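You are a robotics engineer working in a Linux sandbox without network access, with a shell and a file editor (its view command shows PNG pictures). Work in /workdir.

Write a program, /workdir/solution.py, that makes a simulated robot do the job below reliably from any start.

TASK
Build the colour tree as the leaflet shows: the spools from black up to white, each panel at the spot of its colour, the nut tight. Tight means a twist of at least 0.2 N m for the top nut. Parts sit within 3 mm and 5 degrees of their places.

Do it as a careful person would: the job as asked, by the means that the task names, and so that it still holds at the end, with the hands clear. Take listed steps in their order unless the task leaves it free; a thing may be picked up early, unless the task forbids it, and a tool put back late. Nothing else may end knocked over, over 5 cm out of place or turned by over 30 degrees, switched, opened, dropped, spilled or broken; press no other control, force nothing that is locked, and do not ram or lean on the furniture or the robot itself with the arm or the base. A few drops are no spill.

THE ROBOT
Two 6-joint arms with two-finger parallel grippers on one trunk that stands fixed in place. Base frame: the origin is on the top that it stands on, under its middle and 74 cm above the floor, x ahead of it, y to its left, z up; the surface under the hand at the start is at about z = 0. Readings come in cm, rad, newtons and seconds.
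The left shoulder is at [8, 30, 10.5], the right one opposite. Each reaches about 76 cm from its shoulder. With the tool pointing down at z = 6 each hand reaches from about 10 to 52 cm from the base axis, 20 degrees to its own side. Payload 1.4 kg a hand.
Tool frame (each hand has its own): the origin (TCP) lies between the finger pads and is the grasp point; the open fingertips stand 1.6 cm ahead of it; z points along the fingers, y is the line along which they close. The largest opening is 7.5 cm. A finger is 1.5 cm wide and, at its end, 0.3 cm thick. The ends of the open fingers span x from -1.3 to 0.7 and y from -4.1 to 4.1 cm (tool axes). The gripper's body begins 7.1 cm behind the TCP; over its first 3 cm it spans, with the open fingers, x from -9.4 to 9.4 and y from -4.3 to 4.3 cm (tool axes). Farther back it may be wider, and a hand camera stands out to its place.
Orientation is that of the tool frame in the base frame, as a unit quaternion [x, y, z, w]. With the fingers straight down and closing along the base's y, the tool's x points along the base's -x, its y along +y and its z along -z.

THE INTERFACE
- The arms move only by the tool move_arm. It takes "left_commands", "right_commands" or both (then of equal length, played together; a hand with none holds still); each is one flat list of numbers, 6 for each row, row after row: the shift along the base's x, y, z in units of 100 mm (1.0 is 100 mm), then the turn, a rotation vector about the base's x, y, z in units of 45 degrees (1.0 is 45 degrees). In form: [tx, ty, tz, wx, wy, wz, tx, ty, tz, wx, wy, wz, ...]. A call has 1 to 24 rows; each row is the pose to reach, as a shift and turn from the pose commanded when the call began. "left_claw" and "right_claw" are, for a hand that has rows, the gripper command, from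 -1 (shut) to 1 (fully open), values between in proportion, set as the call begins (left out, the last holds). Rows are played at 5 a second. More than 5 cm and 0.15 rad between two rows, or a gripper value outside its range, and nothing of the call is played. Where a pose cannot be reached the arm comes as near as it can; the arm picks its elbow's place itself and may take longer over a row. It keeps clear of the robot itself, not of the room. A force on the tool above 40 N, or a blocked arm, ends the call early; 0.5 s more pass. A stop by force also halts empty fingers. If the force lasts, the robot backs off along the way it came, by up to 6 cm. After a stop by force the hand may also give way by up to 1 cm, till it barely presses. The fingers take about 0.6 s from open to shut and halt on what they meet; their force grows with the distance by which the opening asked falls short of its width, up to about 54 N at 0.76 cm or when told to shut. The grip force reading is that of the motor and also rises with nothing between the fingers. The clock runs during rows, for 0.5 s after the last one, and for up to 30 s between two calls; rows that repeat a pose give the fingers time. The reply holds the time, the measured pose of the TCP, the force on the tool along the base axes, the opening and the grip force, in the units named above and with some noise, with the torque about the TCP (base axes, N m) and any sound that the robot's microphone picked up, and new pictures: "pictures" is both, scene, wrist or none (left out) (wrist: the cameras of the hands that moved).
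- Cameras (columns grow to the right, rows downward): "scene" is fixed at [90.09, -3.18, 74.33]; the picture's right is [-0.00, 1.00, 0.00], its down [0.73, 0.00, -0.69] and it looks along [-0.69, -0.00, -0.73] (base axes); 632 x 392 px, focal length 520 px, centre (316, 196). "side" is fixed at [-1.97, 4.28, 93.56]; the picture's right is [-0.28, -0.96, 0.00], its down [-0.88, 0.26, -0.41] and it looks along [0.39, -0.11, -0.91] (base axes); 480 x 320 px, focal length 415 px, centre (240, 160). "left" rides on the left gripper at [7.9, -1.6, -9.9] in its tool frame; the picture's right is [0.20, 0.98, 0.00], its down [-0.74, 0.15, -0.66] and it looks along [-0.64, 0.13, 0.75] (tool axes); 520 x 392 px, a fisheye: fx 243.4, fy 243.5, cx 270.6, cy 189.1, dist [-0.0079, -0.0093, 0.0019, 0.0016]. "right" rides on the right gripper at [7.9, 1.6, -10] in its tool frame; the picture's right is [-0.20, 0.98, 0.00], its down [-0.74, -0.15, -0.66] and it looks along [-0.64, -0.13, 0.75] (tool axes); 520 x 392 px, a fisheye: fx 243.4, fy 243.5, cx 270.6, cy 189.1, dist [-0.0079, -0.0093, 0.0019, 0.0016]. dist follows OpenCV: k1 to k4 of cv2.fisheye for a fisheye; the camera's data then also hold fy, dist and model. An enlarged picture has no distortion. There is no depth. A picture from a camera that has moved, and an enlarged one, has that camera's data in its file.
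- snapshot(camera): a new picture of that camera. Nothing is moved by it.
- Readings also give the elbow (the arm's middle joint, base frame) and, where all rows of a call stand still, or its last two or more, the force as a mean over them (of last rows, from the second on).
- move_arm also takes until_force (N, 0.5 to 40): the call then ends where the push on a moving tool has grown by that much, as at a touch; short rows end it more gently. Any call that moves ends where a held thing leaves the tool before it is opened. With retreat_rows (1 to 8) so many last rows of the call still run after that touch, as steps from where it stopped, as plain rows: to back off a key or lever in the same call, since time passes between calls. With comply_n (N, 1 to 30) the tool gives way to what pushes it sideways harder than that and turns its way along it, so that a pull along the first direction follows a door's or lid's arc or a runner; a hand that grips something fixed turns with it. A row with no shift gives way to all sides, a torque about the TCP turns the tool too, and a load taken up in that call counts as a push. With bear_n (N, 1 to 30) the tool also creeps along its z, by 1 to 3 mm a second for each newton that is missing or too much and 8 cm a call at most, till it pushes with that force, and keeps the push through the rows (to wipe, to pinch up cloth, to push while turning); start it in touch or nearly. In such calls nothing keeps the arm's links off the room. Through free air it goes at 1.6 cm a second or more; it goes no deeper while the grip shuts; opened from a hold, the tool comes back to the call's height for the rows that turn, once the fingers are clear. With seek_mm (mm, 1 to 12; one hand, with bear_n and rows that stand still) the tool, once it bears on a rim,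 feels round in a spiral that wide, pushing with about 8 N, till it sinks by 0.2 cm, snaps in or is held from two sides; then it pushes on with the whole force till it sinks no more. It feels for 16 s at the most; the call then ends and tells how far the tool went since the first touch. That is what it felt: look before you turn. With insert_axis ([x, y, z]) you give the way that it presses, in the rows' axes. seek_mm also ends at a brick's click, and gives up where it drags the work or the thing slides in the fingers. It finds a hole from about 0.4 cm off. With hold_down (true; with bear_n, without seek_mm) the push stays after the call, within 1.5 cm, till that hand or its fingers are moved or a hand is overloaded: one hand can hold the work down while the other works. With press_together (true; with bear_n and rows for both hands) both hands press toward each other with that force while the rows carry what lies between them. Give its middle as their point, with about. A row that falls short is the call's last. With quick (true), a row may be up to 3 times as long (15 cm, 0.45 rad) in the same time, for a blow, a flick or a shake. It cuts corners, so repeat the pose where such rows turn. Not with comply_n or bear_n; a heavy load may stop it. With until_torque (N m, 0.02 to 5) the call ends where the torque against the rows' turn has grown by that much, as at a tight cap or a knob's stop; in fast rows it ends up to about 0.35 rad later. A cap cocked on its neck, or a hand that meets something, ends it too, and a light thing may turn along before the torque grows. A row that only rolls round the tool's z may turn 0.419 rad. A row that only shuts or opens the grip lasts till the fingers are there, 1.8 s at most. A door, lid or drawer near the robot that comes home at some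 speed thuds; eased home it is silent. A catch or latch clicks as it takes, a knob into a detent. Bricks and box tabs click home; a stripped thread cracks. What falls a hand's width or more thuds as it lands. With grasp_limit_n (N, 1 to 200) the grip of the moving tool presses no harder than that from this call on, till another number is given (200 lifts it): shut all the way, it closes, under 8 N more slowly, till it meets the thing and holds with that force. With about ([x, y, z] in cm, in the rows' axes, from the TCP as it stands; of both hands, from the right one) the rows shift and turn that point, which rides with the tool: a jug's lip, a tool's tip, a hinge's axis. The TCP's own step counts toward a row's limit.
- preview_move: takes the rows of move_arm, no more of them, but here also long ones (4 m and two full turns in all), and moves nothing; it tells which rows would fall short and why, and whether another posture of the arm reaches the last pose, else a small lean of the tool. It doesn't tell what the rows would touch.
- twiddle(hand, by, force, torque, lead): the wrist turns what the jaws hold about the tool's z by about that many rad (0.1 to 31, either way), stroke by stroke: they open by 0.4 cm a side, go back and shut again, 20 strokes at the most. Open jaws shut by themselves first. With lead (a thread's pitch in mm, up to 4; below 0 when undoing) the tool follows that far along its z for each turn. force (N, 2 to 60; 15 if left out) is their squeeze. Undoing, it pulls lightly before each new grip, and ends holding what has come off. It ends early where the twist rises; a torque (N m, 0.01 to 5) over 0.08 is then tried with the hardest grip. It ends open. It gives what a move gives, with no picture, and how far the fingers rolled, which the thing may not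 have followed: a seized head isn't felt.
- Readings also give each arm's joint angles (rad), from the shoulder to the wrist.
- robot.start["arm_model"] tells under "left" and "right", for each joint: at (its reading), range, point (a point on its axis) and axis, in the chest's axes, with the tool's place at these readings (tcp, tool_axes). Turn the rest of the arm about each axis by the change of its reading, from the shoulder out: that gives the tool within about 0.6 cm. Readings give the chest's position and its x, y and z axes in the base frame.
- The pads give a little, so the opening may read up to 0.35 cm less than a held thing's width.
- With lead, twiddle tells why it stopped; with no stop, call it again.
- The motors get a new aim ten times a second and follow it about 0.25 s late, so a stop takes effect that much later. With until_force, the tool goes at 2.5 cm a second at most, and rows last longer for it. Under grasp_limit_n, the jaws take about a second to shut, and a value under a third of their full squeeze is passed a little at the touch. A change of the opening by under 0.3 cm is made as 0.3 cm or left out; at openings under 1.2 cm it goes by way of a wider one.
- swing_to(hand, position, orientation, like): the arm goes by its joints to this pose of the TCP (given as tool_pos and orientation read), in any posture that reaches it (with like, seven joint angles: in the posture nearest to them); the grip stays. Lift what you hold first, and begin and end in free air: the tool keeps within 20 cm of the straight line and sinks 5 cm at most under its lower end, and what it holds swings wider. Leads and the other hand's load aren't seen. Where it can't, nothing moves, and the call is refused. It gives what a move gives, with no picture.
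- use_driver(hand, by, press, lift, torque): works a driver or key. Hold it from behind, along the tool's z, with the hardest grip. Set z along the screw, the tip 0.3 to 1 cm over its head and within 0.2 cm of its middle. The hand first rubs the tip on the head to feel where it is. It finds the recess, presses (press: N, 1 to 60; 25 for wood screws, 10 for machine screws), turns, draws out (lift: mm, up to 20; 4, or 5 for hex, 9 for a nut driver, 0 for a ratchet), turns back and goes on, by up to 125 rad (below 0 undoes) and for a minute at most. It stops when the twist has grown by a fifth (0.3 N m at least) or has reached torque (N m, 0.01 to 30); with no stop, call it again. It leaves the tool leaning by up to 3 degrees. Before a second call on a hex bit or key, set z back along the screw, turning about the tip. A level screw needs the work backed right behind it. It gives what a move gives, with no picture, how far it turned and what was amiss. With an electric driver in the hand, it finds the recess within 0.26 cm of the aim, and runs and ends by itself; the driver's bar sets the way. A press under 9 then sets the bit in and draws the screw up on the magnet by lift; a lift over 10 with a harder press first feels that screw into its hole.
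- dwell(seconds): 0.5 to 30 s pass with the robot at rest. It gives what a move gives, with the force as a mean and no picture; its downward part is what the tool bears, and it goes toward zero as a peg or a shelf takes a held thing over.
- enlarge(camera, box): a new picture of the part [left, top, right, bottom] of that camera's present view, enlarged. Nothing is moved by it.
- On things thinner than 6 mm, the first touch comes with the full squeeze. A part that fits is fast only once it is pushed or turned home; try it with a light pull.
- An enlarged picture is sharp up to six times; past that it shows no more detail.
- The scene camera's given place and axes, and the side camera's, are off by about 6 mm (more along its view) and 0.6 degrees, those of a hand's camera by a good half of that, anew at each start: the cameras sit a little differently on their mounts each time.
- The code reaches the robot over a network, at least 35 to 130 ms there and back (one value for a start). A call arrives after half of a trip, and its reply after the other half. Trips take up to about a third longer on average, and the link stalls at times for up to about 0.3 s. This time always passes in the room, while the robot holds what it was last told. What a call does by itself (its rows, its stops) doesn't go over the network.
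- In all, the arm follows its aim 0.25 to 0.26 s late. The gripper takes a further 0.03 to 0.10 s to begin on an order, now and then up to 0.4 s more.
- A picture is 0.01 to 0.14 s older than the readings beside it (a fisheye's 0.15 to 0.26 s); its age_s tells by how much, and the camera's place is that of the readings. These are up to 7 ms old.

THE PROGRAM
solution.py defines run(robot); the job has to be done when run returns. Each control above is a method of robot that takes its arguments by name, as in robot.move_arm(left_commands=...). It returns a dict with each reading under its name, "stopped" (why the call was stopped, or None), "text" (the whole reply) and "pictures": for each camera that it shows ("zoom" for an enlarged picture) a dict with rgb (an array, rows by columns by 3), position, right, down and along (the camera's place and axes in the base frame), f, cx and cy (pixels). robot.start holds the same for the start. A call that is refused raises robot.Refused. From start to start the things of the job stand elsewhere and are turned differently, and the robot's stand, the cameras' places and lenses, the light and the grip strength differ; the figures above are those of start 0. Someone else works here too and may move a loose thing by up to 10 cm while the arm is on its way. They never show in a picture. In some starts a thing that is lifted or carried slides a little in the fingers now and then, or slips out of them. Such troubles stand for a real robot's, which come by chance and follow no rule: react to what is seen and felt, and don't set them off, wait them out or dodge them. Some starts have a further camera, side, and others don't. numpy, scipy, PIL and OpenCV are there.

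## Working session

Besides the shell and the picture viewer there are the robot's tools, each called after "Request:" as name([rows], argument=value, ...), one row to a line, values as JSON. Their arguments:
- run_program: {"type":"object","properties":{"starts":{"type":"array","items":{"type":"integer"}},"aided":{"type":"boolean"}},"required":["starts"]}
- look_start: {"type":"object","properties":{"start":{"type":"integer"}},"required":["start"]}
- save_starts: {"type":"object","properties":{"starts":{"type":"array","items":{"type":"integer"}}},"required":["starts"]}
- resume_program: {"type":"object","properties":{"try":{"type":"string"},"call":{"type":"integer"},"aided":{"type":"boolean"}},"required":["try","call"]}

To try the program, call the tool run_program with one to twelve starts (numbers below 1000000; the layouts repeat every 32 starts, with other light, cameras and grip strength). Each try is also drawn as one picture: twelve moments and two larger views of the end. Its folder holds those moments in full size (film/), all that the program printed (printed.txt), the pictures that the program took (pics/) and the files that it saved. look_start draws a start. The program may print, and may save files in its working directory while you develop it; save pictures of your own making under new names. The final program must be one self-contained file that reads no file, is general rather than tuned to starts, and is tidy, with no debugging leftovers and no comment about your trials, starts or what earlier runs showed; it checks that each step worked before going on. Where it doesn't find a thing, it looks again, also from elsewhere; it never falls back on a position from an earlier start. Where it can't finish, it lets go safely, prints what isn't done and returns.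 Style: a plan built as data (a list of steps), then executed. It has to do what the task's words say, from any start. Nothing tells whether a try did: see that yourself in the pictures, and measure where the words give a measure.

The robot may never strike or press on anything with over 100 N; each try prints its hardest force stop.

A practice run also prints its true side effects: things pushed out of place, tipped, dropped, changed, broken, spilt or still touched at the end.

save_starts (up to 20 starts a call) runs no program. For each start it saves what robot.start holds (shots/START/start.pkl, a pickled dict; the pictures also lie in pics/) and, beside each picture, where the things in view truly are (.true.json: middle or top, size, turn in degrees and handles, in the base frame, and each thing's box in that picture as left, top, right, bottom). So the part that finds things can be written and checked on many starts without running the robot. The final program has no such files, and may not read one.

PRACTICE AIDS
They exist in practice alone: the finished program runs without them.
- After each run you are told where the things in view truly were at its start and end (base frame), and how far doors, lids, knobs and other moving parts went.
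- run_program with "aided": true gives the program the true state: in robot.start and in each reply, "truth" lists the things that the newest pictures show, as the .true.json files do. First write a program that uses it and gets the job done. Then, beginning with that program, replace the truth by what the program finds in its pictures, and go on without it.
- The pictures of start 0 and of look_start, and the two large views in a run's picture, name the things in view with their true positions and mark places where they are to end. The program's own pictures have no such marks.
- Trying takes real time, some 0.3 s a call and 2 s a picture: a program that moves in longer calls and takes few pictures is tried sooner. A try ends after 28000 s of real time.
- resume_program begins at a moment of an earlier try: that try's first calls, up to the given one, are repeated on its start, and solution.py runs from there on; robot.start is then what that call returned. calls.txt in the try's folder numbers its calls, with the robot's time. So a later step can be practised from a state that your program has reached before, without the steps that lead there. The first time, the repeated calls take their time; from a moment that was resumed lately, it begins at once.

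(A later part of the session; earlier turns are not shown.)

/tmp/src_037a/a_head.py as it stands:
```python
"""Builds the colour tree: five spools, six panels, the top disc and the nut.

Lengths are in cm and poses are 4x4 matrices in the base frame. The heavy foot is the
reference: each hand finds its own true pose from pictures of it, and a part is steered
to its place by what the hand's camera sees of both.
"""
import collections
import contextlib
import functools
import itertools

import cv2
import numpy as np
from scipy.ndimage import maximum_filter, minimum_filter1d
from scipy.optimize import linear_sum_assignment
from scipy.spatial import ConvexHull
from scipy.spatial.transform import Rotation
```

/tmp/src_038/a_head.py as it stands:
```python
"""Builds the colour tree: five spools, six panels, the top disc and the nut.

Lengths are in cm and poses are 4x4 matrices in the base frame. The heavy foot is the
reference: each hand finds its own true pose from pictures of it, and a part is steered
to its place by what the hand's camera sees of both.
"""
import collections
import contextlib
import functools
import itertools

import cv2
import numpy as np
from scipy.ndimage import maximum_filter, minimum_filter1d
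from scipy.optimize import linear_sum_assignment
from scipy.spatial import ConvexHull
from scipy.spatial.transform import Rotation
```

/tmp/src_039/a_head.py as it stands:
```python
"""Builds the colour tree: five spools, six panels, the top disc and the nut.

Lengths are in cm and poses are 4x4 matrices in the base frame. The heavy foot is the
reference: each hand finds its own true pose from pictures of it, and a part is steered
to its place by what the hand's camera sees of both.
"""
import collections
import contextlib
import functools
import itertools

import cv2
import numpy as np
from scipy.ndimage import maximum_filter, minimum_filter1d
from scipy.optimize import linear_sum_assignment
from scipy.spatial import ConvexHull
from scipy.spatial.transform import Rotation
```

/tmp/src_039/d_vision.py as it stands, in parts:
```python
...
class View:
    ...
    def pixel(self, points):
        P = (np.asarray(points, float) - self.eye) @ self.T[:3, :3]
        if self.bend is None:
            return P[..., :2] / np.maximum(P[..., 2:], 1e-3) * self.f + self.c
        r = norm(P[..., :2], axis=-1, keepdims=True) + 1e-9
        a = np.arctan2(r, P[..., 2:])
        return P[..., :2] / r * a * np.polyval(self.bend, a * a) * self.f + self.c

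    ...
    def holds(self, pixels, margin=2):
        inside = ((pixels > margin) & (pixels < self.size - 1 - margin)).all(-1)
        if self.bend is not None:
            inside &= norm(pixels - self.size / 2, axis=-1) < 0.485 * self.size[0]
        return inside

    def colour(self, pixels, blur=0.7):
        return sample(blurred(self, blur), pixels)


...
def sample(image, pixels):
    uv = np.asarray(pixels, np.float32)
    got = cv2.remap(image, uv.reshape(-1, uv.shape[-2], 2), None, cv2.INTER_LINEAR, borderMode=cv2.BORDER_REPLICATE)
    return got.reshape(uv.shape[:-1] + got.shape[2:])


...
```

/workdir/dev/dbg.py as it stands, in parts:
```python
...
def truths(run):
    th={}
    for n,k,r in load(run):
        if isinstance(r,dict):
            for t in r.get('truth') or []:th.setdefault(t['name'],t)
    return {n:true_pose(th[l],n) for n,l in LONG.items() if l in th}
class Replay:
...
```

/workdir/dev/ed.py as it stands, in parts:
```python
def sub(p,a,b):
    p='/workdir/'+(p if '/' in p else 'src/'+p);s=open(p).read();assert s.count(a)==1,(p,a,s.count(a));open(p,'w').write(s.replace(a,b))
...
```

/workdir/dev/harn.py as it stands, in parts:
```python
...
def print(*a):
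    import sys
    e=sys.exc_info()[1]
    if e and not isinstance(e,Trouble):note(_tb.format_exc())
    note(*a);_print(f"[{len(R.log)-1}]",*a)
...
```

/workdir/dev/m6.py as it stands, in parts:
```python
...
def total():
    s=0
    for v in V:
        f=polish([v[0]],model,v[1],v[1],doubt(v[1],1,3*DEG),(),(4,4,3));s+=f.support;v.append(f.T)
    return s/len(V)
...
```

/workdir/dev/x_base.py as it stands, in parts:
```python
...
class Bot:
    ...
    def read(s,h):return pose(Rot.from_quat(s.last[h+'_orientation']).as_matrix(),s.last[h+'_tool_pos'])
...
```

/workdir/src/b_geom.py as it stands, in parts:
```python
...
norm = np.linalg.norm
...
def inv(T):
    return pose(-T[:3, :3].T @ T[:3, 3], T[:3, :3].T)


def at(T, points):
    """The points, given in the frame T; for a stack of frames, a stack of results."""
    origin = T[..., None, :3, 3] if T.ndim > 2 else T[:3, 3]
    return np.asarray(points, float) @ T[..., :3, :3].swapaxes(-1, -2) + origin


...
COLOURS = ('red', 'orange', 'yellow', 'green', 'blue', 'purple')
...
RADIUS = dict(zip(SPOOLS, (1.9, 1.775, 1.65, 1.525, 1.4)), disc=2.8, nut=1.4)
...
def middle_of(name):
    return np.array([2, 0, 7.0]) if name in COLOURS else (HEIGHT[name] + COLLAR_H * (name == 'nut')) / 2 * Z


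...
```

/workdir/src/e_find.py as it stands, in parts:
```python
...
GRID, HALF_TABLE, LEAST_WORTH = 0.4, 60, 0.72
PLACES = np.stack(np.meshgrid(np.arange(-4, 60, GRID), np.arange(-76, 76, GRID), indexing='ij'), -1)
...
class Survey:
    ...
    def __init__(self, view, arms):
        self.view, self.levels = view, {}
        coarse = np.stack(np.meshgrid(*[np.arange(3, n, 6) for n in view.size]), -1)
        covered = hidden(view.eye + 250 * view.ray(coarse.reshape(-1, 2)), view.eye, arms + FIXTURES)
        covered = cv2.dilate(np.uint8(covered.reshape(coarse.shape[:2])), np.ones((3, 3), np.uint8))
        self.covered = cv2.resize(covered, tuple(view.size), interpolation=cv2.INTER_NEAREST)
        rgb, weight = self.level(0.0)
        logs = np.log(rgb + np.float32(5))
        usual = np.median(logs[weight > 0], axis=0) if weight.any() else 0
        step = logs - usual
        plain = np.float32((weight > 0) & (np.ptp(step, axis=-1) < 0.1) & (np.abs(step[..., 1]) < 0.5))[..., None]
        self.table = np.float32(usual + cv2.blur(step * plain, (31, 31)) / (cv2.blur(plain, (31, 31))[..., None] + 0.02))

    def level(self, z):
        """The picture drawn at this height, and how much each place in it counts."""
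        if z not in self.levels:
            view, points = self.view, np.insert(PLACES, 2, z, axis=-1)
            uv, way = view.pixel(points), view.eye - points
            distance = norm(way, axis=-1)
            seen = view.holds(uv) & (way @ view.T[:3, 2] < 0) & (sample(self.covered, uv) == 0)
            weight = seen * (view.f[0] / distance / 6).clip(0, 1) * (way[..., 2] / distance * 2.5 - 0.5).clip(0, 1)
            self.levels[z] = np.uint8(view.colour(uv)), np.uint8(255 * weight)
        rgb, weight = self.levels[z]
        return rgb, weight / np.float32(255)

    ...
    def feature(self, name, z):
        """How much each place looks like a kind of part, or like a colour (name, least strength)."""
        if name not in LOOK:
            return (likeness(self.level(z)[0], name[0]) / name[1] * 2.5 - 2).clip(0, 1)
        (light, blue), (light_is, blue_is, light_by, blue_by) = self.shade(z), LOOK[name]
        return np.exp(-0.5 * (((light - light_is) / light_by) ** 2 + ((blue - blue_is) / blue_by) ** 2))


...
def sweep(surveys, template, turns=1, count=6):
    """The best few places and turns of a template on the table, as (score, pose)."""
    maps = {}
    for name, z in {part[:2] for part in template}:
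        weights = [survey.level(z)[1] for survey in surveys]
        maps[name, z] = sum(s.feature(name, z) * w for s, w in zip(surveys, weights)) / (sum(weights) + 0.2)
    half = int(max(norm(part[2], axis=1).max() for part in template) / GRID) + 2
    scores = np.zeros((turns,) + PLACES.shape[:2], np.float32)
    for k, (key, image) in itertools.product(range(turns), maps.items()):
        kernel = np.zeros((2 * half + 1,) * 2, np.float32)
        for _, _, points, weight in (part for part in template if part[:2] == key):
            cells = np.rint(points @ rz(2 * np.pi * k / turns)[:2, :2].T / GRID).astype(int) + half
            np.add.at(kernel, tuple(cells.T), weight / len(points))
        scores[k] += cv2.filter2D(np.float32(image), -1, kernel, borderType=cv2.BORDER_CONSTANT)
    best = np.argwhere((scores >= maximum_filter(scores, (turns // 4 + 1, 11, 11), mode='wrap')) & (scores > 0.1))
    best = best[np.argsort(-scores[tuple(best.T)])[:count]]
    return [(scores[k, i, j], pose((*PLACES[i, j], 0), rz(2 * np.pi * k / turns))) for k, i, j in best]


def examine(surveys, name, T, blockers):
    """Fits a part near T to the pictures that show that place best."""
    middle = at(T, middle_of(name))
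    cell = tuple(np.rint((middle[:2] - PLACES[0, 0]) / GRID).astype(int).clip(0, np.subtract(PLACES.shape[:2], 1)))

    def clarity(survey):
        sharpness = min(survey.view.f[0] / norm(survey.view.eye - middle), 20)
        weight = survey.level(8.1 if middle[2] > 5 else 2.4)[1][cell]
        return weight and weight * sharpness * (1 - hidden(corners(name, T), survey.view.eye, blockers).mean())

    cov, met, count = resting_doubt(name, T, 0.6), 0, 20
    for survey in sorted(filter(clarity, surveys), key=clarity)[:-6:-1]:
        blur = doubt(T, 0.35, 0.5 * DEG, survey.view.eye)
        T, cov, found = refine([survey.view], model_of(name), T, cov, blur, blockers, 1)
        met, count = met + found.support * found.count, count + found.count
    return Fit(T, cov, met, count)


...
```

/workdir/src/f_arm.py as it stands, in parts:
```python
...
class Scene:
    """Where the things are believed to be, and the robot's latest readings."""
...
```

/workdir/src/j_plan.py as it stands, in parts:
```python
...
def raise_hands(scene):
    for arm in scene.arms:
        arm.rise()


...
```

```bash
cd /workdir; export OMP_NUM_THREADS=1 OPENBLAS_NUM_THREADS=1; cat > dev/m58.py <<'EOF'
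# m58.py RUN... : replays the first survey and tells the errors
import resource
exec(open('dev/lib.py').read())
def load(run):
    f=open(f'runs/{run}/log.pkl','rb');return [pickle.load(f) for _ in range(100)]
for run in sys.argv[1:]:
    t0=time.process_time();r=Replay(run);sc=Scene(r);raise_hands(sc);survey(sc);th=truths(run);A=th['foot']@inv(sc.lying['foot'])
    print(run,' '.join(f"{n[:3]} {norm(at(A@sc.lying[n],middle_of(n))-at(th[n],middle_of(n))):.2f}" if n in sc.lying else n+' MISSING' for n in (*COLOURS,*RADIUS)),round(time.process_time()-t0),'s',resource.getrusage(0).ru_maxrss//1024,flush=True)
EOF
(python3 dev/m58.py 042_start175 042_start168 & python3 dev/m58.py 042_start230 042_start236; wait)
cat > /tmp/ed4.py <<'EOF'
exec(open('dev/ed.py').read())
sub('src/e_find.py',"""        rgb, weight = self.level(0.0)
        logs""","""        seen = sum(self.weight(np.insert(PLACES, 2, z, axis=-1)) for z in (0, 8, 16)) > 0
        self.window = next(iter(find_objects(np.uint8(seen))), np.s_[:1, :1])
        rgb, weight = self.level(0.0)
        logs""")
sub('src/e_find.py',"""    def level(self, z):
        \"\"\"The picture drawn at this height, and how much each place in it counts.\"\"\"
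        if z not in self.levels:
            view, points = self.view, np.insert(PLACES, 2, z, axis=-1)
            uv, way = view.pixel(points), view.eye - points
            distance = norm(way, axis=-1)
            seen = view.holds(uv) & (way @ view.T[:3, 2] < 0) & (sample(self.covered, uv) == 0)
            weight = seen * (view.f[0] / distance / 6).clip(0, 1) * (way[..., 2] / distance * 2.5 - 0.5).clip(0, 1)
            self.levels[z] = np.uint8(view.colour(uv)), np.uint8(255 * weight)
""","""    def weight(self, points):
        \"\"\"How much this view counts at each of the points: more where it is sharp and steep.\"\"\"
        view = self.view
        uv, way = view.pixel(points), view.eye - points
        distance = norm(way, axis=-1)
        seen = view.holds(uv) & (way @ view.T[:3, 2] < 0) & (sample(self.covered, uv) == 0)
        return seen * (view.f[0] / distance / 6).clip(0, 1) * (way[..., 2] / distance * 2.5 - 0.5).clip(0, 1)

    def level(self, z):
        \"\"\"The picture drawn at this height, with its weights, within the window of the table that it covers.\"\"\"
        if z not in self.levels:
            points = np.insert(PLACES[self.window], 2, z, axis=-1)
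            self.levels[z] = np.uint8(self.view.colour(self.view.pixel(points))), np.uint8(255 * self.weight(points))
""")
sub('src/e_find.py',"""        weights = [survey.level(z)[1] for survey in surveys]
        maps[name, z] = sum(s.feature(name, z) * w for s, w in zip(surveys, weights)) / (sum(weights) + 0.2)
""","""        total, weights = np.zeros((2, *PLACES.shape[:2]), np.float32)
        for survey in surveys:
            weight = survey.level(z)[1]
            total[survey.window] += survey.feature(name, z) * weight
            weights[survey.window] += weight
        maps[name, z] = total / (weights + 0.2)
""")
sub('src/e_find.py',"cv2.filter2D(np.float32(image), -1","cv2.filter2D(image, -1")
sub('src/e_find.py',"""    cell = tuple(np.rint((middle[:2] - PLACES[0, 0]) / GRID).astype(int).clip(0, np.subtract(PLACES.shape[:2], 1)))

    def clarity(survey):
        sharpness = min(survey.view.f[0] / norm(survey.view.eye - middle), 20)
        weight = survey.level(8.1 if middle[2] > 5 else 2.4)[1][cell]
""","""
    @functools.cache
    def clarity(survey):
        sharpness = min(survey.view.f[0] / norm(survey.view.eye - middle), 20)
        weight = survey.weight(middle[None])[0]
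""")
sub('src/a_head.py',"from scipy.ndimage import maximum_filter","from scipy.ndimage import find_objects, maximum_filter")
EOF
python3 /tmp/ed4.py; (python3 dev/m58.py 042_start175 042_start168 & python3 dev/m58.py 042_start230 042_start236; wait)
```

```text
042_start230 red 0.78 ora 0.10 yel 0.54 gre 0.50 blu 0.19 pur 0.11 bla 0.20 dar 0.26 mid 0.60 lig 0.15 whi 0.05 dis 0.16 nut 0.78 53 s 387
042_start175 red 0.13 ora 0.44 yel 0.29 gre 0.18 blu 0.41 pur 0.55 bla 0.16 dar 0.26 mid 0.08 lig 0.11 whi 0.07 dis 0.06 nut 0.22 56 s 389
042_start236 red 0.15 ora 0.52 yel 0.21 gre 0.17 blu 0.53 pur 0.68 bla 0.17 dar 0.36 mid 0.19 lig 0.36 whi 0.33 dis 0.31 nut 0.02 51 s 415
042_start168 red 0.29 ora 0.23 yel 0.42 gre 0.12 blu 0.06 pur 0.30 bla 0.12 dar 0.12 mid 0.11 lig 0.20 whi 0.14 dis 0.10 nut 0.27 56 s 415
042_start230 red 0.78 ora 0.10 yel 0.54 gre 0.50 blu 0.19 pur 0.11 bla 0.23 dar 0.26 mid 0.60 lig 0.18 whi 0.05 dis 0.16 nut 0.78 51 s 314
042_start175 red 0.13 ora 0.44 yel 0.29 gre 0.22 blu 0.41 pur 0.55 bla 0.16 dar 0.20 mid 0.08 lig 0.11 whi 0.07 dis 0.06 nut 0.22 54 s 300
042_start236 red 0.15 ora 0.52 yel 0.21 gre 0.17 blu 0.53 pur 0.68 bla 0.17 dar 0.34 mid 0.19 lig 0.36 whi 0.31 dis 0.31 nut 0.02 49 s 334
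042_start168 red 0.29 ora 0.23 yel 0.42 gre 0.12 blu 0.06 pur 0.30 bla 0.12 dar 0.12 mid 0.13 lig 0.20 whi 0.14 dis 0.10 nut 0.27 54 s 337
```

```bash
cd /workdir; ls; wc -l src/*.py; cat build.sh; ls dev | head -100; free -m
```

```text
build.sh
dev
mont.py
pics
runs
shots
solution.py
src
start0
    18 src/a_head.py
   289 src/b_geom.py
   144 src/c_kin.py
   351 src/d_vision.py
   203 src/e_find.py
   405 src/f_arm.py
   306 src/g_grasp.py
   476 src/h_skills.py
   135 src/i_survey.py
   172 src/j_plan.py
  2499 total
#!/bin/bash
# build.sh            -> final program
# build.sh dev/exp.py -> program + spy + experiment
cd /workdir
if [ -z "$1" ]; then cat src/*.py > solution.py; else cat src/*.py dev/spy.py "$@" > solution.py; fi
python3 -c "import ast;ast.parse(open('solution.py').read())"
album.py
calls.py
dbg.py
dry.py
e1.py
e10.py
e11.py
e12.py
e13.py
e14.py
e15.py
e16.py
e17.py
e18.py
e19.py
e2.py
e3.py
e4.py
e5.py
e6.py
e7.py
e8.py
e9.py
ed.py
fake.py
harn.py
kin0.py
lib.py
m1.py
m10.py
m11.py
m12.py
m13.py
m14.py
m15.py
m16.py
m17.py
m18.py
m19.py
m2.py
m20.py
m21.py
m22.py
m23.py
m24.py
m25.py
m26.py
m27.py
m28.py
m29.py
m3.py
m30.py
m31.py
m32.py
m33.py
m34.py
m35.py
m36.py
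m37.py
m38.py
m39.py
m4.py
m40.py
m41.py
m42.py
m43.py
m44.py
m45.py
m46.py
m47.py
m48.py
m49.py
m5.py
m50.py
m51.py
m52.py
m53.py
m54.py
m55.py
m56.py
m57.py
m58.py
m6.py
m7.py
m8.py
m9.py
mon.sh
mv.py
replay.py
sig.pkl
spy.py
starts.py
x_base.py
x_tool.py
x_vis.py
               total        used        free      shared  buff/cache   available
Mem:            3984         432        3151          13         699        3551
Swap:              0           0           0
```

```bash
cd /workdir; cat src/a_head.py src/b_geom.py src/c_kin.py
```

```text
"""Builds the colour tree: five spools, six panels, the top disc and the nut.

Lengths are in cm and poses are 4x4 matrices in the base frame. The heavy foot is the
reference: each hand finds its own true pose from pictures of it, and a part is steered
to its place by what the hand's camera sees of both.
"""
import collections
import contextlib
import functools
import itertools

import cv2
import numpy as np
from scipy.ndimage import find_objects, maximum_filter, minimum_filter1d
from scipy.optimize import linear_sum_assignment
from scipy.spatial import ConvexHull
from scipy.spatial.transform import Rotation


# ---------------------------------------------------------------- geometry

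X, Y, Z = np.eye(3)
DEG = np.pi / 180
norm = np.linalg.norm


def rx(a):
    c, s = np.cos(a), np.sin(a)
    return np.array([[1, 0, 0], [0, c, -s], [0, s, c]])


def ry(a):
    c, s = np.cos(a), np.sin(a)
    return np.array([[c, 0, s], [0, 1, 0], [-s, 0, c]])


def rz(a):
    c, s = np.cos(a), np.sin(a)
    return np.array([[c, -s, 0], [s, c, 0], [0, 0, 1]])


def pose(p=(0, 0, 0), R=np.eye(3)):
    """A frame at p with the axes R, or a stack of such frames."""
    T = np.zeros(np.broadcast_shapes(np.shape(p)[:-1], np.shape(R)[:-2]) + (4, 4))
    T[..., :3, :3], T[..., :3, 3], T[..., 3, 3] = R, p, 1
    return T


def inv(T):
    return pose(-T[:3, :3].T @ T[:3, 3], T[:3, :3].T)


def at(T, points):
    """The points, given in the frame T; for a stack of frames, a stack of results."""
    origin = T[..., None, :3, 3] if T.ndim > 2 else T[:3, 3]
    return np.asarray(points, float) @ T[..., :3, :3].swapaxes(-1, -2) + origin


def unit(v):
    return v / (norm(v, axis=-1, keepdims=True) + 1e-12)


def wrap(a):
    return (a + np.pi) % (2 * np.pi) - np.pi


def heading(v):
    return np.arctan2(v[1], v[0])


def turn(w):
    return cv2.Rodrigues(np.asarray(w, float))[0]


def rotvec(R):
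    return Rotation.from_matrix(R).as_rotvec()


def lean(T):
    return np.arccos(np.clip(T[2, 2], -1, 1))


def shifted(T, d):
    return pose(d) @ T


def nudged(T, d):
    """T turned about its own origin by d[:3] and shifted by d[3:]."""
    return pose(T[:3, 3] + d[3:], turn(d[:3]) @ T[:3, :3])


def gap(A, B):
    """The nudge that takes B to A."""
    return np.r_[rotvec(A[:3, :3] @ B[:3, :3].T), A[:3, 3] - B[:3, 3]]


def between(A, B, shift, angle):
    """Evenly spaced poses after A and up to B, no farther apart than given."""
    way = gap(B, A)
    count = int(max(norm(way[3:]) / shift, norm(way[:3]) / angle)) + 1
    return np.array([nudged(A, way * k / count) for k in range(1, count + 1)])


def swung(T, w, centre):
    R = turn(w)
    return pose(centre - R @ centre, R) @ T


def doubt(T, shift=0.0, tilt=0.0, pivot=None, axes=np.eye(3)):
    """Covariance of a nudge of T: shifts along the axes, and turns about them at pivot."""
    arm = T[:3, 3] - (T[:3, 3] if pivot is None else pivot)
    turns = (axes * tilt).T
    rows = np.r_[np.c_[turns, np.cross(turns, arm)], np.c_[np.zeros((3, 3)), (axes * shift).T]]
    return rows.T @ rows + 1e-10 * np.eye(6)


def carried(cov, A, B):
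    """The doubt about B that comes of a doubt about A, if the two move as one."""
    M = np.eye(6)
    M[3:, :3] = np.cross(np.eye(3), B[:3, 3] - A[:3, 3]).T
    return M @ cov @ M.T


BEVELS = unit(np.array([d for d in itertools.product((-1, 0, 1), repeat=3) if 0 < np.abs(d).sum() < 3]))


class Solid:
    """A convex body, given by its corners."""

    def __init__(self, corners, planes=None):
        self.corners = np.array(corners, float)
        if planes is None:
            normals = np.unique(np.r_[ConvexHull(self.corners).equations[:, :3], BEVELS].round(4), axis=0)
            planes = np.c_[normals, -(self.corners @ normals.T).max(0)]
        self.planes = planes
        self.centre = self.corners.mean(0)
        self.radius = norm(self.corners - self.centre, axis=1).max()

    def moved(self, T):
        return Solid(at(T, self.corners), self.planes @ inv(T))

    def distance(self, points):
        return (self.planes[:, :3] @ points.T + self.planes[:, 3:]).max(0)

    def hides(self, points, eye):
        rate = self.planes[:, :3] @ (eye - points).T
        rate[np.abs(rate) < 1e-9] = 1e-9
        t = -(self.planes[:, :3] @ points.T + self.planes[:, 3:]) / rate
        return np.where(rate < 0, t, 0).max(0).clip(0) < np.where(rate > 0, t, 1).min(0).clip(None, 1)


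def box(low, high):
    return Solid(list(itertools.product(*zip(low, high))))


def drum(radius, z0, z1, x=0.0, y=0.0):
    return Solid([(x + radius * np.cos(a), y + radius * np.sin(a), z)
                  for a in np.arange(16) * np.pi / 8 for z in (z0, z1)])


def moved(solids, T):
    return [solid.moved(T) for solid in solids]


def hidden(points, eye, solids, slack=0.12):
    """Which of the points lie behind any of the solids."""
    ends = points + unit(eye - points) * slack
    middle = ends.mean(0)
    spread = norm(ends - middle, axis=1).max()
    out = np.zeros(len(points), bool)
    for solid in solids:
        share = np.clip((solid.centre - eye) @ (middle - eye) / norm(middle - eye) ** 2, 0, 1)
        between = norm(eye + share * (middle - eye) - solid.centre) < solid.radius + spread
        if between and solid.distance(eye[None])[0] > 1.5:
            out |= solid.hides(ends, eye)
    return out


def clearance(points, radii, solids, enough=4.0):
    """For each set of balls (..., n, 3), its least distance from the solids."""
    flat = points.reshape(-1, 3)
    radii = np.broadcast_to(radii, points.shape[:-1]).ravel()
    least = np.full(len(flat), enough)
    low, high = flat.min(0), flat.max(0)
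    for solid in solids:
        reach = solid.radius + enough
        if norm(solid.centre - solid.centre.clip(low, high)) < reach + radii.max():
            d = flat - solid.centre
            near = np.flatnonzero(np.einsum('ij,ij->i', d, d) < (reach + radii) ** 2)
            least[near] = np.minimum(least[near], solid.distance(flat[near]) - radii[near])
    return least.reshape(points.shape[:-1]).min(-1)


# ---------------------------------------------------------------- the parts

COLOURS = ('red', 'orange', 'yellow', 'green', 'blue', 'purple')
# Each colour's hue, how far that may vary, and the least strength that it has on a panel.
TINT = dict(red=(6, 13, 0.38), orange=(22, 12, 0.53), yellow=(43, 14, 0.48),
            green=(122, 40, 0.24), blue=(218, 30, 0.3), purple=(285, 42, 0.16))
CELLS = dict(red=(3, 5, 5, 3, 2), orange=(3, 3, 5, 5, 3), yellow=(3, 3, 3, 4, 5),
             green=(3, 4, 5, 4, 2), blue=(4, 5, 4, 3, 2), purple=(5, 4, 3, 3, 2))
CELL_W, CELL_H, TAB_W, TAB_H, THICK = 1.5, 2.4, 3.5, 1.5, 0.5
# Each cell of a panel has a pale border this wide.
BORDER = 0.1
SPOOLS = ('black', 'dark grey', 'middle grey', 'light grey', 'white')
RADIUS = dict(zip(SPOOLS, (1.9, 1.775, 1.65, 1.525, 1.4)), disc=2.8, nut=1.4)
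HEIGHT = dict(dict.fromkeys(SPOOLS, 2.4), disc=0.8, nut=1.7)
# The outline (radius, height) of each turned part, from the mouth of its bore below to that above.
PROFILE = {name: [(0.57, 0), (r - 0.1, 0), (r, 0.1), (r, h - 0.1), (r - 0.1, h), (0.57, h)]
           for name, r, h in zip(RADIUS, RADIUS.values(), HEIGHT.values())}
COLLAR_R, COLLAR_H = 0.8, 0.6
PROFILE['nut'] = [(0.48, 0), (COLLAR_R, 0), (COLLAR_R, COLLAR_H), (1.33, COLLAR_H), (1.4, 0.67), (1.4, 1.63),
                  (1.33, 1.7), (0.48, 1.7)]
# The tilts (degrees) at which a turned part comes to rest.
RESTS = dict(dict.fromkeys(SPOOLS, (0, 90)), disc=(0,), nut=(0, 50, 90, 180))
FOOT_R, FOOT_H, SPOT_AT, SPOT_R = 8.0, 2.6, 6.83, 0.8
SLOT_AT, SLOT_L, SLOT_W, SLOT_FLOOR = 3.91, 3.6, 0.56, 1.08
ROD_R, ROD_TOP = 0.4, 16.3
SEAT = dict(zip(HEIGHT, itertools.accumulate(HEIGHT.values(), initial=FOOT_H)))


def panel_boxes(colour):
    """A panel as boxes (low, high). Origin: middle of the tab's end; x outward, z up."""
    x0, y = -TAB_W / 2, THICK / 2
    boxes = [((x0, -y, 0), (-x0, y, TAB_H))]
    row = 0
    for cells, run in itertools.groupby(CELLS[colour]):
        top = row + len(list(run))
        boxes.append(((x0, -y, TAB_H + row * CELL_H), (x0 + cells * CELL_W, y, TAB_H + top * CELL_H)))
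        row = top
    return np.array(boxes)


def panel_outline(colour):
    """The corners (x, z) of a panel, anticlockwise."""
    corners = [(-TAB_W / 2, 0)]
    for low, high in panel_boxes(colour):
        corners += [(high[0], low[2]), (high[0], high[2])]
    return np.array(corners + [(-TAB_W / 2, corners[-1][1]), (-TAB_W / 2, TAB_H)])


def slot_pose(foot, colour):
    R = rz(COLOURS.index(colour) * np.pi / 3)
    return foot @ pose(R @ [SLOT_AT, 0, SLOT_FLOOR], R)


SHAPE = {name: [drum(RADIUS[name], 0, HEIGHT[name])] for name in RADIUS}
SHAPE.update({colour: [box(*b) for b in panel_boxes(colour)] for colour in COLOURS})
SHAPE['nut'] = [drum(COLLAR_R, 0, COLLAR_H), drum(RADIUS['nut'], COLLAR_H, HEIGHT['nut'])]
SHAPE['foot'] = [drum(FOOT_R, 0, FOOT_H), drum(ROD_R, FOOT_H, ROD_TOP)]
STAND_FLOOR, STAND_TOP = 0.6, 2.2


def stands_with(slots):
    """The stands as a piece about each slot, which reaches halfway to the next slot or a little beyond the last."""
    pieces = []
    for T in slots:
        ys = [y for x, y, _ in at(inv(T), [S[:3, 3] for S in slots]) if np.hypot(x, y) < 8]
        low, high = max(min(ys), -0.9) - 2.3, min(max(ys), 0.9) + 2.3
        pieces.append(box((-4, low, 0), (5.5, high, STAND_TOP)).moved(pose(T[:3, 3] * (1, 1, 0), rz(heading(T[:3, 0])))))
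    return pieces


def floor_under(points, solids):
    """The height of what lies below each point: the table, or one of the low ones among the solids."""
    flat = np.reshape(points, (-1, 3)) * (1, 1, 0)
    floor = np.zeros(len(flat))
    for solid in solids:
        top = solid.corners[:, 2].max()
        if top < 3:
            floor = np.maximum(floor, top * (solid.distance(flat + solid.centre * Z) < 0))
    return floor.reshape(np.shape(points)[:-1])


def corners(name, T):
    return at(T, np.concatenate([solid.corners for solid in SHAPE[name]]))


def middle_of(name):
    return np.array([2, 0, 7.0]) if name in COLOURS else (HEIGHT[name] + COLLAR_H * (name == 'nut')) / 2 * Z


def standing(T):
    return bool(lean(T) < 20 * DEG)


def tipped(T):
    return bool(abs(T[2, 2]) < 0.8)


def straightened(T):
    """A standing part's pose once the fingers have set it upright."""
    return pose(at(T, 0.8 * Z) - 0.8 * Z, rz(heading(T[:3, 0]))) if standing(T) else T


def grounded(name, R):
    """The pose of a part with the axes R that touches the table, with its middle over the origin."""
    T = pose(-R @ middle_of(name), R)
    return shifted(T, -corners(name, T)[:, 2].min() * Z)


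def resting_doubt(name, T, shift):
    if name in COLOURS and standing(T):
        return doubt(T, [shift, shift, 0.1], np.radians([3, 1, 7]), axes=T[:3, :3])
    if name in COLOURS:
        return doubt(T, [shift, shift, 0.3], np.radians([4, 4, 4]), at(T, middle_of(name)))
    return doubt(T, [shift, shift, 0.03], np.radians([0.1, 0.1, 8 if tipped(T) else 0.1]), at(T, middle_of(name)))


# ---------------------------------------------------------------- the robot's shape and reach

BASES = dict(left=(6, 30, 10.5), right=(6, -30, 10.5))
UPPER_ARM, FOREARM, FOREARM_BEND, WRIST_LINK = 26.4, 25.225, 0.2402, 7.4
WRIST = np.array([-4.4, 0, -16.63])
LINKS = ((0, 0, 0), (2, 0, 0), (0, 0, UPPER_ARM), ry(-FOREARM_BEND) @ Z * FOREARM, (0, 0, WRIST_LINK), (0, 0, 0))
AXES = (2, 1, 1, 1, 0, 2)
LOW = np.array([-2.58, -1.535, 0.035, -1.535, -1.535, -2.059])
HIGH = np.array([2.58, 2.059, 3.054, 1.535, 1.535, 2.059])
LEVERS = np.array([40, 45, 38, 28, 22, 14])
FULL_OPENING, FINGERTIP = 7.5, 1.6
# Cuts through a finger in the tool frame: z, least x, greatest x, thickness.
FINGER = np.array([(-6.5, -10, 0.8, 4), (-5.3, -9, 0.8, 3.2), (-4, -6, 0.8, 2.2), (-2, -4, 0.8, 1.2),
                   (0, -2.2, 0.75, 0.6), (FINGERTIP, -0.8, 0.7, 0.3)])


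def chain(base, q):
    """The frames of the six links and of the tool, for one posture or a stack of them."""
    q = np.asarray(q, float)
    frames = [base]
    for joint, (axis, link) in enumerate(zip(AXES, LINKS)):
        a, b = (axis + 1) % 3, (axis + 2) % 3
        T = np.tile(pose(link), q.shape[:-1] + (1, 1))
        T[..., a, a] = T[..., b, b] = np.cos(q[..., joint])
        T[..., b, a] = np.sin(q[..., joint])
        T[..., a, b] = -T[..., b, a]
        frames.append(frames[-1] @ T)
    return frames[1:] + [frames[-1] @ pose(-WRIST)]


def posture(base, T):
    """The joint angles for a tool pose, or a stack of them; too far a pose gets a straight elbow."""
    T = inv(base) @ T
    R, w = T[..., :3, :3], T[..., :3, :3] @ WRIST + T[..., :3, 3]
    yaw = np.arctan2(w[..., 1], w[..., 0])
    c, s = np.cos(yaw)[..., None], np.sin(yaw)[..., None]
    ahead, beside = c * R[..., 0, :] + s * R[..., 1, :], c * R[..., 1, :] - s * R[..., 0, :]
    pitch = np.arctan2(ahead[..., 2], R[..., 2, 2])
    r = np.hypot(w[..., 0], w[..., 1]) - LINKS[1][0] - WRIST_LINK * np.sin(pitch)
    z = w[..., 2] - WRIST_LINK * np.cos(pitch)
    elbow = np.arccos(np.clip((r * r + z * z - UPPER_ARM ** 2 - FOREARM ** 2) / (2 * UPPER_ARM * FOREARM), -1, 1))
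    shoulder = np.arctan2(r, z) - np.arctan2(FOREARM * np.sin(elbow), UPPER_ARM + FOREARM * np.cos(elbow))
    elbow = elbow + FOREARM_BEND
    return np.stack([yaw, shoulder, elbow, wrap(pitch - shoulder - elbow),
                     -np.arcsin(beside[..., 2].clip(-1, 1)), np.arctan2(beside[..., 0], beside[..., 1])], -1)


def beads(a, b, radius):
    """Balls (x, y, z, radius) that fill the rod from a to b."""
    n = int(norm(np.subtract(b, a)) / (1.3 * radius)) + 2
    return np.c_[np.linspace(a, b, n), np.full(n, radius)]


@functools.lru_cache
def hand_balls(opening, camera_y):
    balls = [beads((-4.4, 0, -11), (-4.4, 0, -18), 3.2), beads((0, 0, -12), (6.5, camera_y, -11.5), 1.1),
             [(8.3, camera_y, -10.5, 2.0)]]
    balls += [beads((x, -4.2, -7.3), (x, 4.2, -7.3), 1.7) for x in (-8.2, -5.6, -3, -0.6)]
    for z in (1.3, 0.7, 0, -0.8, -1.6, -2.5, -3.6, -5.1):
        x0, x1, thick = (np.interp(z, FINGER[:, 0], FINGER[:, k]) for k in (1, 2, 3))
        r = max(0.3, thick / 2)
        for y in np.array([-0.5, 0.5]) * (opening + thick):
            balls.append(beads((x0 + r, y, z), (x1 - r, y, z), r))
    return np.concatenate(balls)


@functools.lru_cache
def hand_solids(opening, camera_y):
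    solids = [Solid([(x, side * (opening / 2 + y), z) for z, x0, x1, thick in cuts
                     for x in (x0, x1) for y in (0, thick)])
              for side in (-1, 1) for cuts in (FINGER[:3], FINGER[2:])]
    return solids + [box((-9.5, -5.5, -8.6), (0.8, 5.5, -6)), drum(3, -20, -8.6, x=-4.4),
                     box((-1.5, -1.6, -13.2), (6, 1.6, -10.8))]


@functools.lru_cache
def load_balls(name):
    if name in COLOURS:
        r = THICK / 2
        return np.concatenate([beads((x, 0, low[2] + r), (x, 0, high[2] - r), 0.6) * [1, 1, 1, r / 0.6]
                               for low, high in panel_boxes(name) for x in np.linspace(low[0] + r, high[0] - r, 7)])
    rim = [(RADIUS[name] - 0.5) * rz(a) @ X for a in np.arange(12) * np.pi / 6] + [0 * X]
    return np.concatenate([beads(p + 0.4 * Z, p + (HEIGHT[name] - 0.4) * Z, 0.55) for p in rim])


CAMERA_BOX = box((-1.7, -1.7, -3), (1.7, 1.7, -0.2))
# The links as rods: frame, one end, other end, radius.
RODS = ((1, (0, 0, 13), (0, 0, UPPER_ARM), 4.5), (2, (-4, 0, 3), LINKS[3], 4.2), (3, (0, 0, 0), (-4, 0, 2), 3.8),
        (3, (-7.3, 0, WRIST_LINK), (0, 0, WRIST_LINK), 3.6))
LINK_BALLS = [(frame, beads(a, b, r)) for frame, a, b, r in RODS]
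LINK_SOLIDS = [(frame, Solid([np.add(end, r * d) for end in (a, b) for d in BEVELS])) for frame, a, b, r in RODS]
TABLE = box((-60, -120, -10), (120, 120, 0))
# The space that the arms stay out of while they do not know what stands on the table: all but that at their feet.
UNKNOWN = [box((24, -90, 0), (70, 90, 16)), *(box((0, y, 0), (24, y1, 16)) for y, y1 in ((-90, -48), (-12, 12), (48, 90))),
           box((0, -90, 0), (24, 90, 5))]
# The mast and the arms' feet.
FIXTURES = [drum(4.8, 0, 7), drum(2.6, 7, 90), *(drum(5, 0, z + 3, x, y) for x, y, z in BASES.values())]
# About where the robot's controller, going by its readings, does not let an arm go.
KEEP_OUT = [drum(9, 0, 14, -3), *(drum(8.5, 0, 14, 3.6, y) for _, y, _ in BASES.values())]


def leaflet_zone(left, right):
    """The space beyond the work in which the leaflet leans back."""
    return Solid([(x, y, z) for x, z in ((50, 0), (57, 28), (90, 28), (90, 0)) for y in (left, right)])


def plan_path(start, goal, free, low, high, rounds=400):
    """Postures from start to goal whose straight links are all free, or None."""
    rng = np.random.default_rng(1)

    def link(a, b):
        n = int(np.abs((b - a) * LEVERS).sum() / 1.5) + 2
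        return all(free(np.linspace(a, b, k)[1:]).all() for k in (min(n, 6), n))

    def branch(tree, index):
        return [] if index is None else branch(tree, tree[index][1]) + [tree[index][0]]

    def nearest(tree, q):
        return int(np.argmin([norm((node - q) * LEVERS) for node, _ in tree]))

    if link(start, goal):
        return [start, goal]
    trees = [(start, None)], [(goal, None)]
    for round_ in range(rounds):
        own, other = trees if round_ % 2 else trees[::-1]
        raised = own[0][0] - np.array([0, 1, rng.uniform(-1, 1), 0, 0, 0]) * rng.uniform(0.1, 0.7)
        wish = np.clip(raised if round_ < 30 else rng.uniform(low, high), low, high)
        i = 0 if round_ < 30 else nearest(own, wish)
        way = wish - own[i][0]
        new = own[i][0] + way * min(1, rng.uniform(5, 40) / norm(way * LEVERS + 1e-9))
        if link(own[i][0], new):
            own.append((new, i))
            j = nearest(other, new)
            if link(new, other[j][0]):
                path = branch(own, len(own) - 1) + branch(other, j)[::-1]
                path = path if own is trees[0] else path[::-1]
                short = [0]
                while short[-1] < len(path) - 1:
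                    i = short[-1]
                    short.append(next((k for k in range(len(path) - 1, i + 1, -1) if link(path[i], path[k])), i + 1))
                return [path[k] for k in short]
    return None
```

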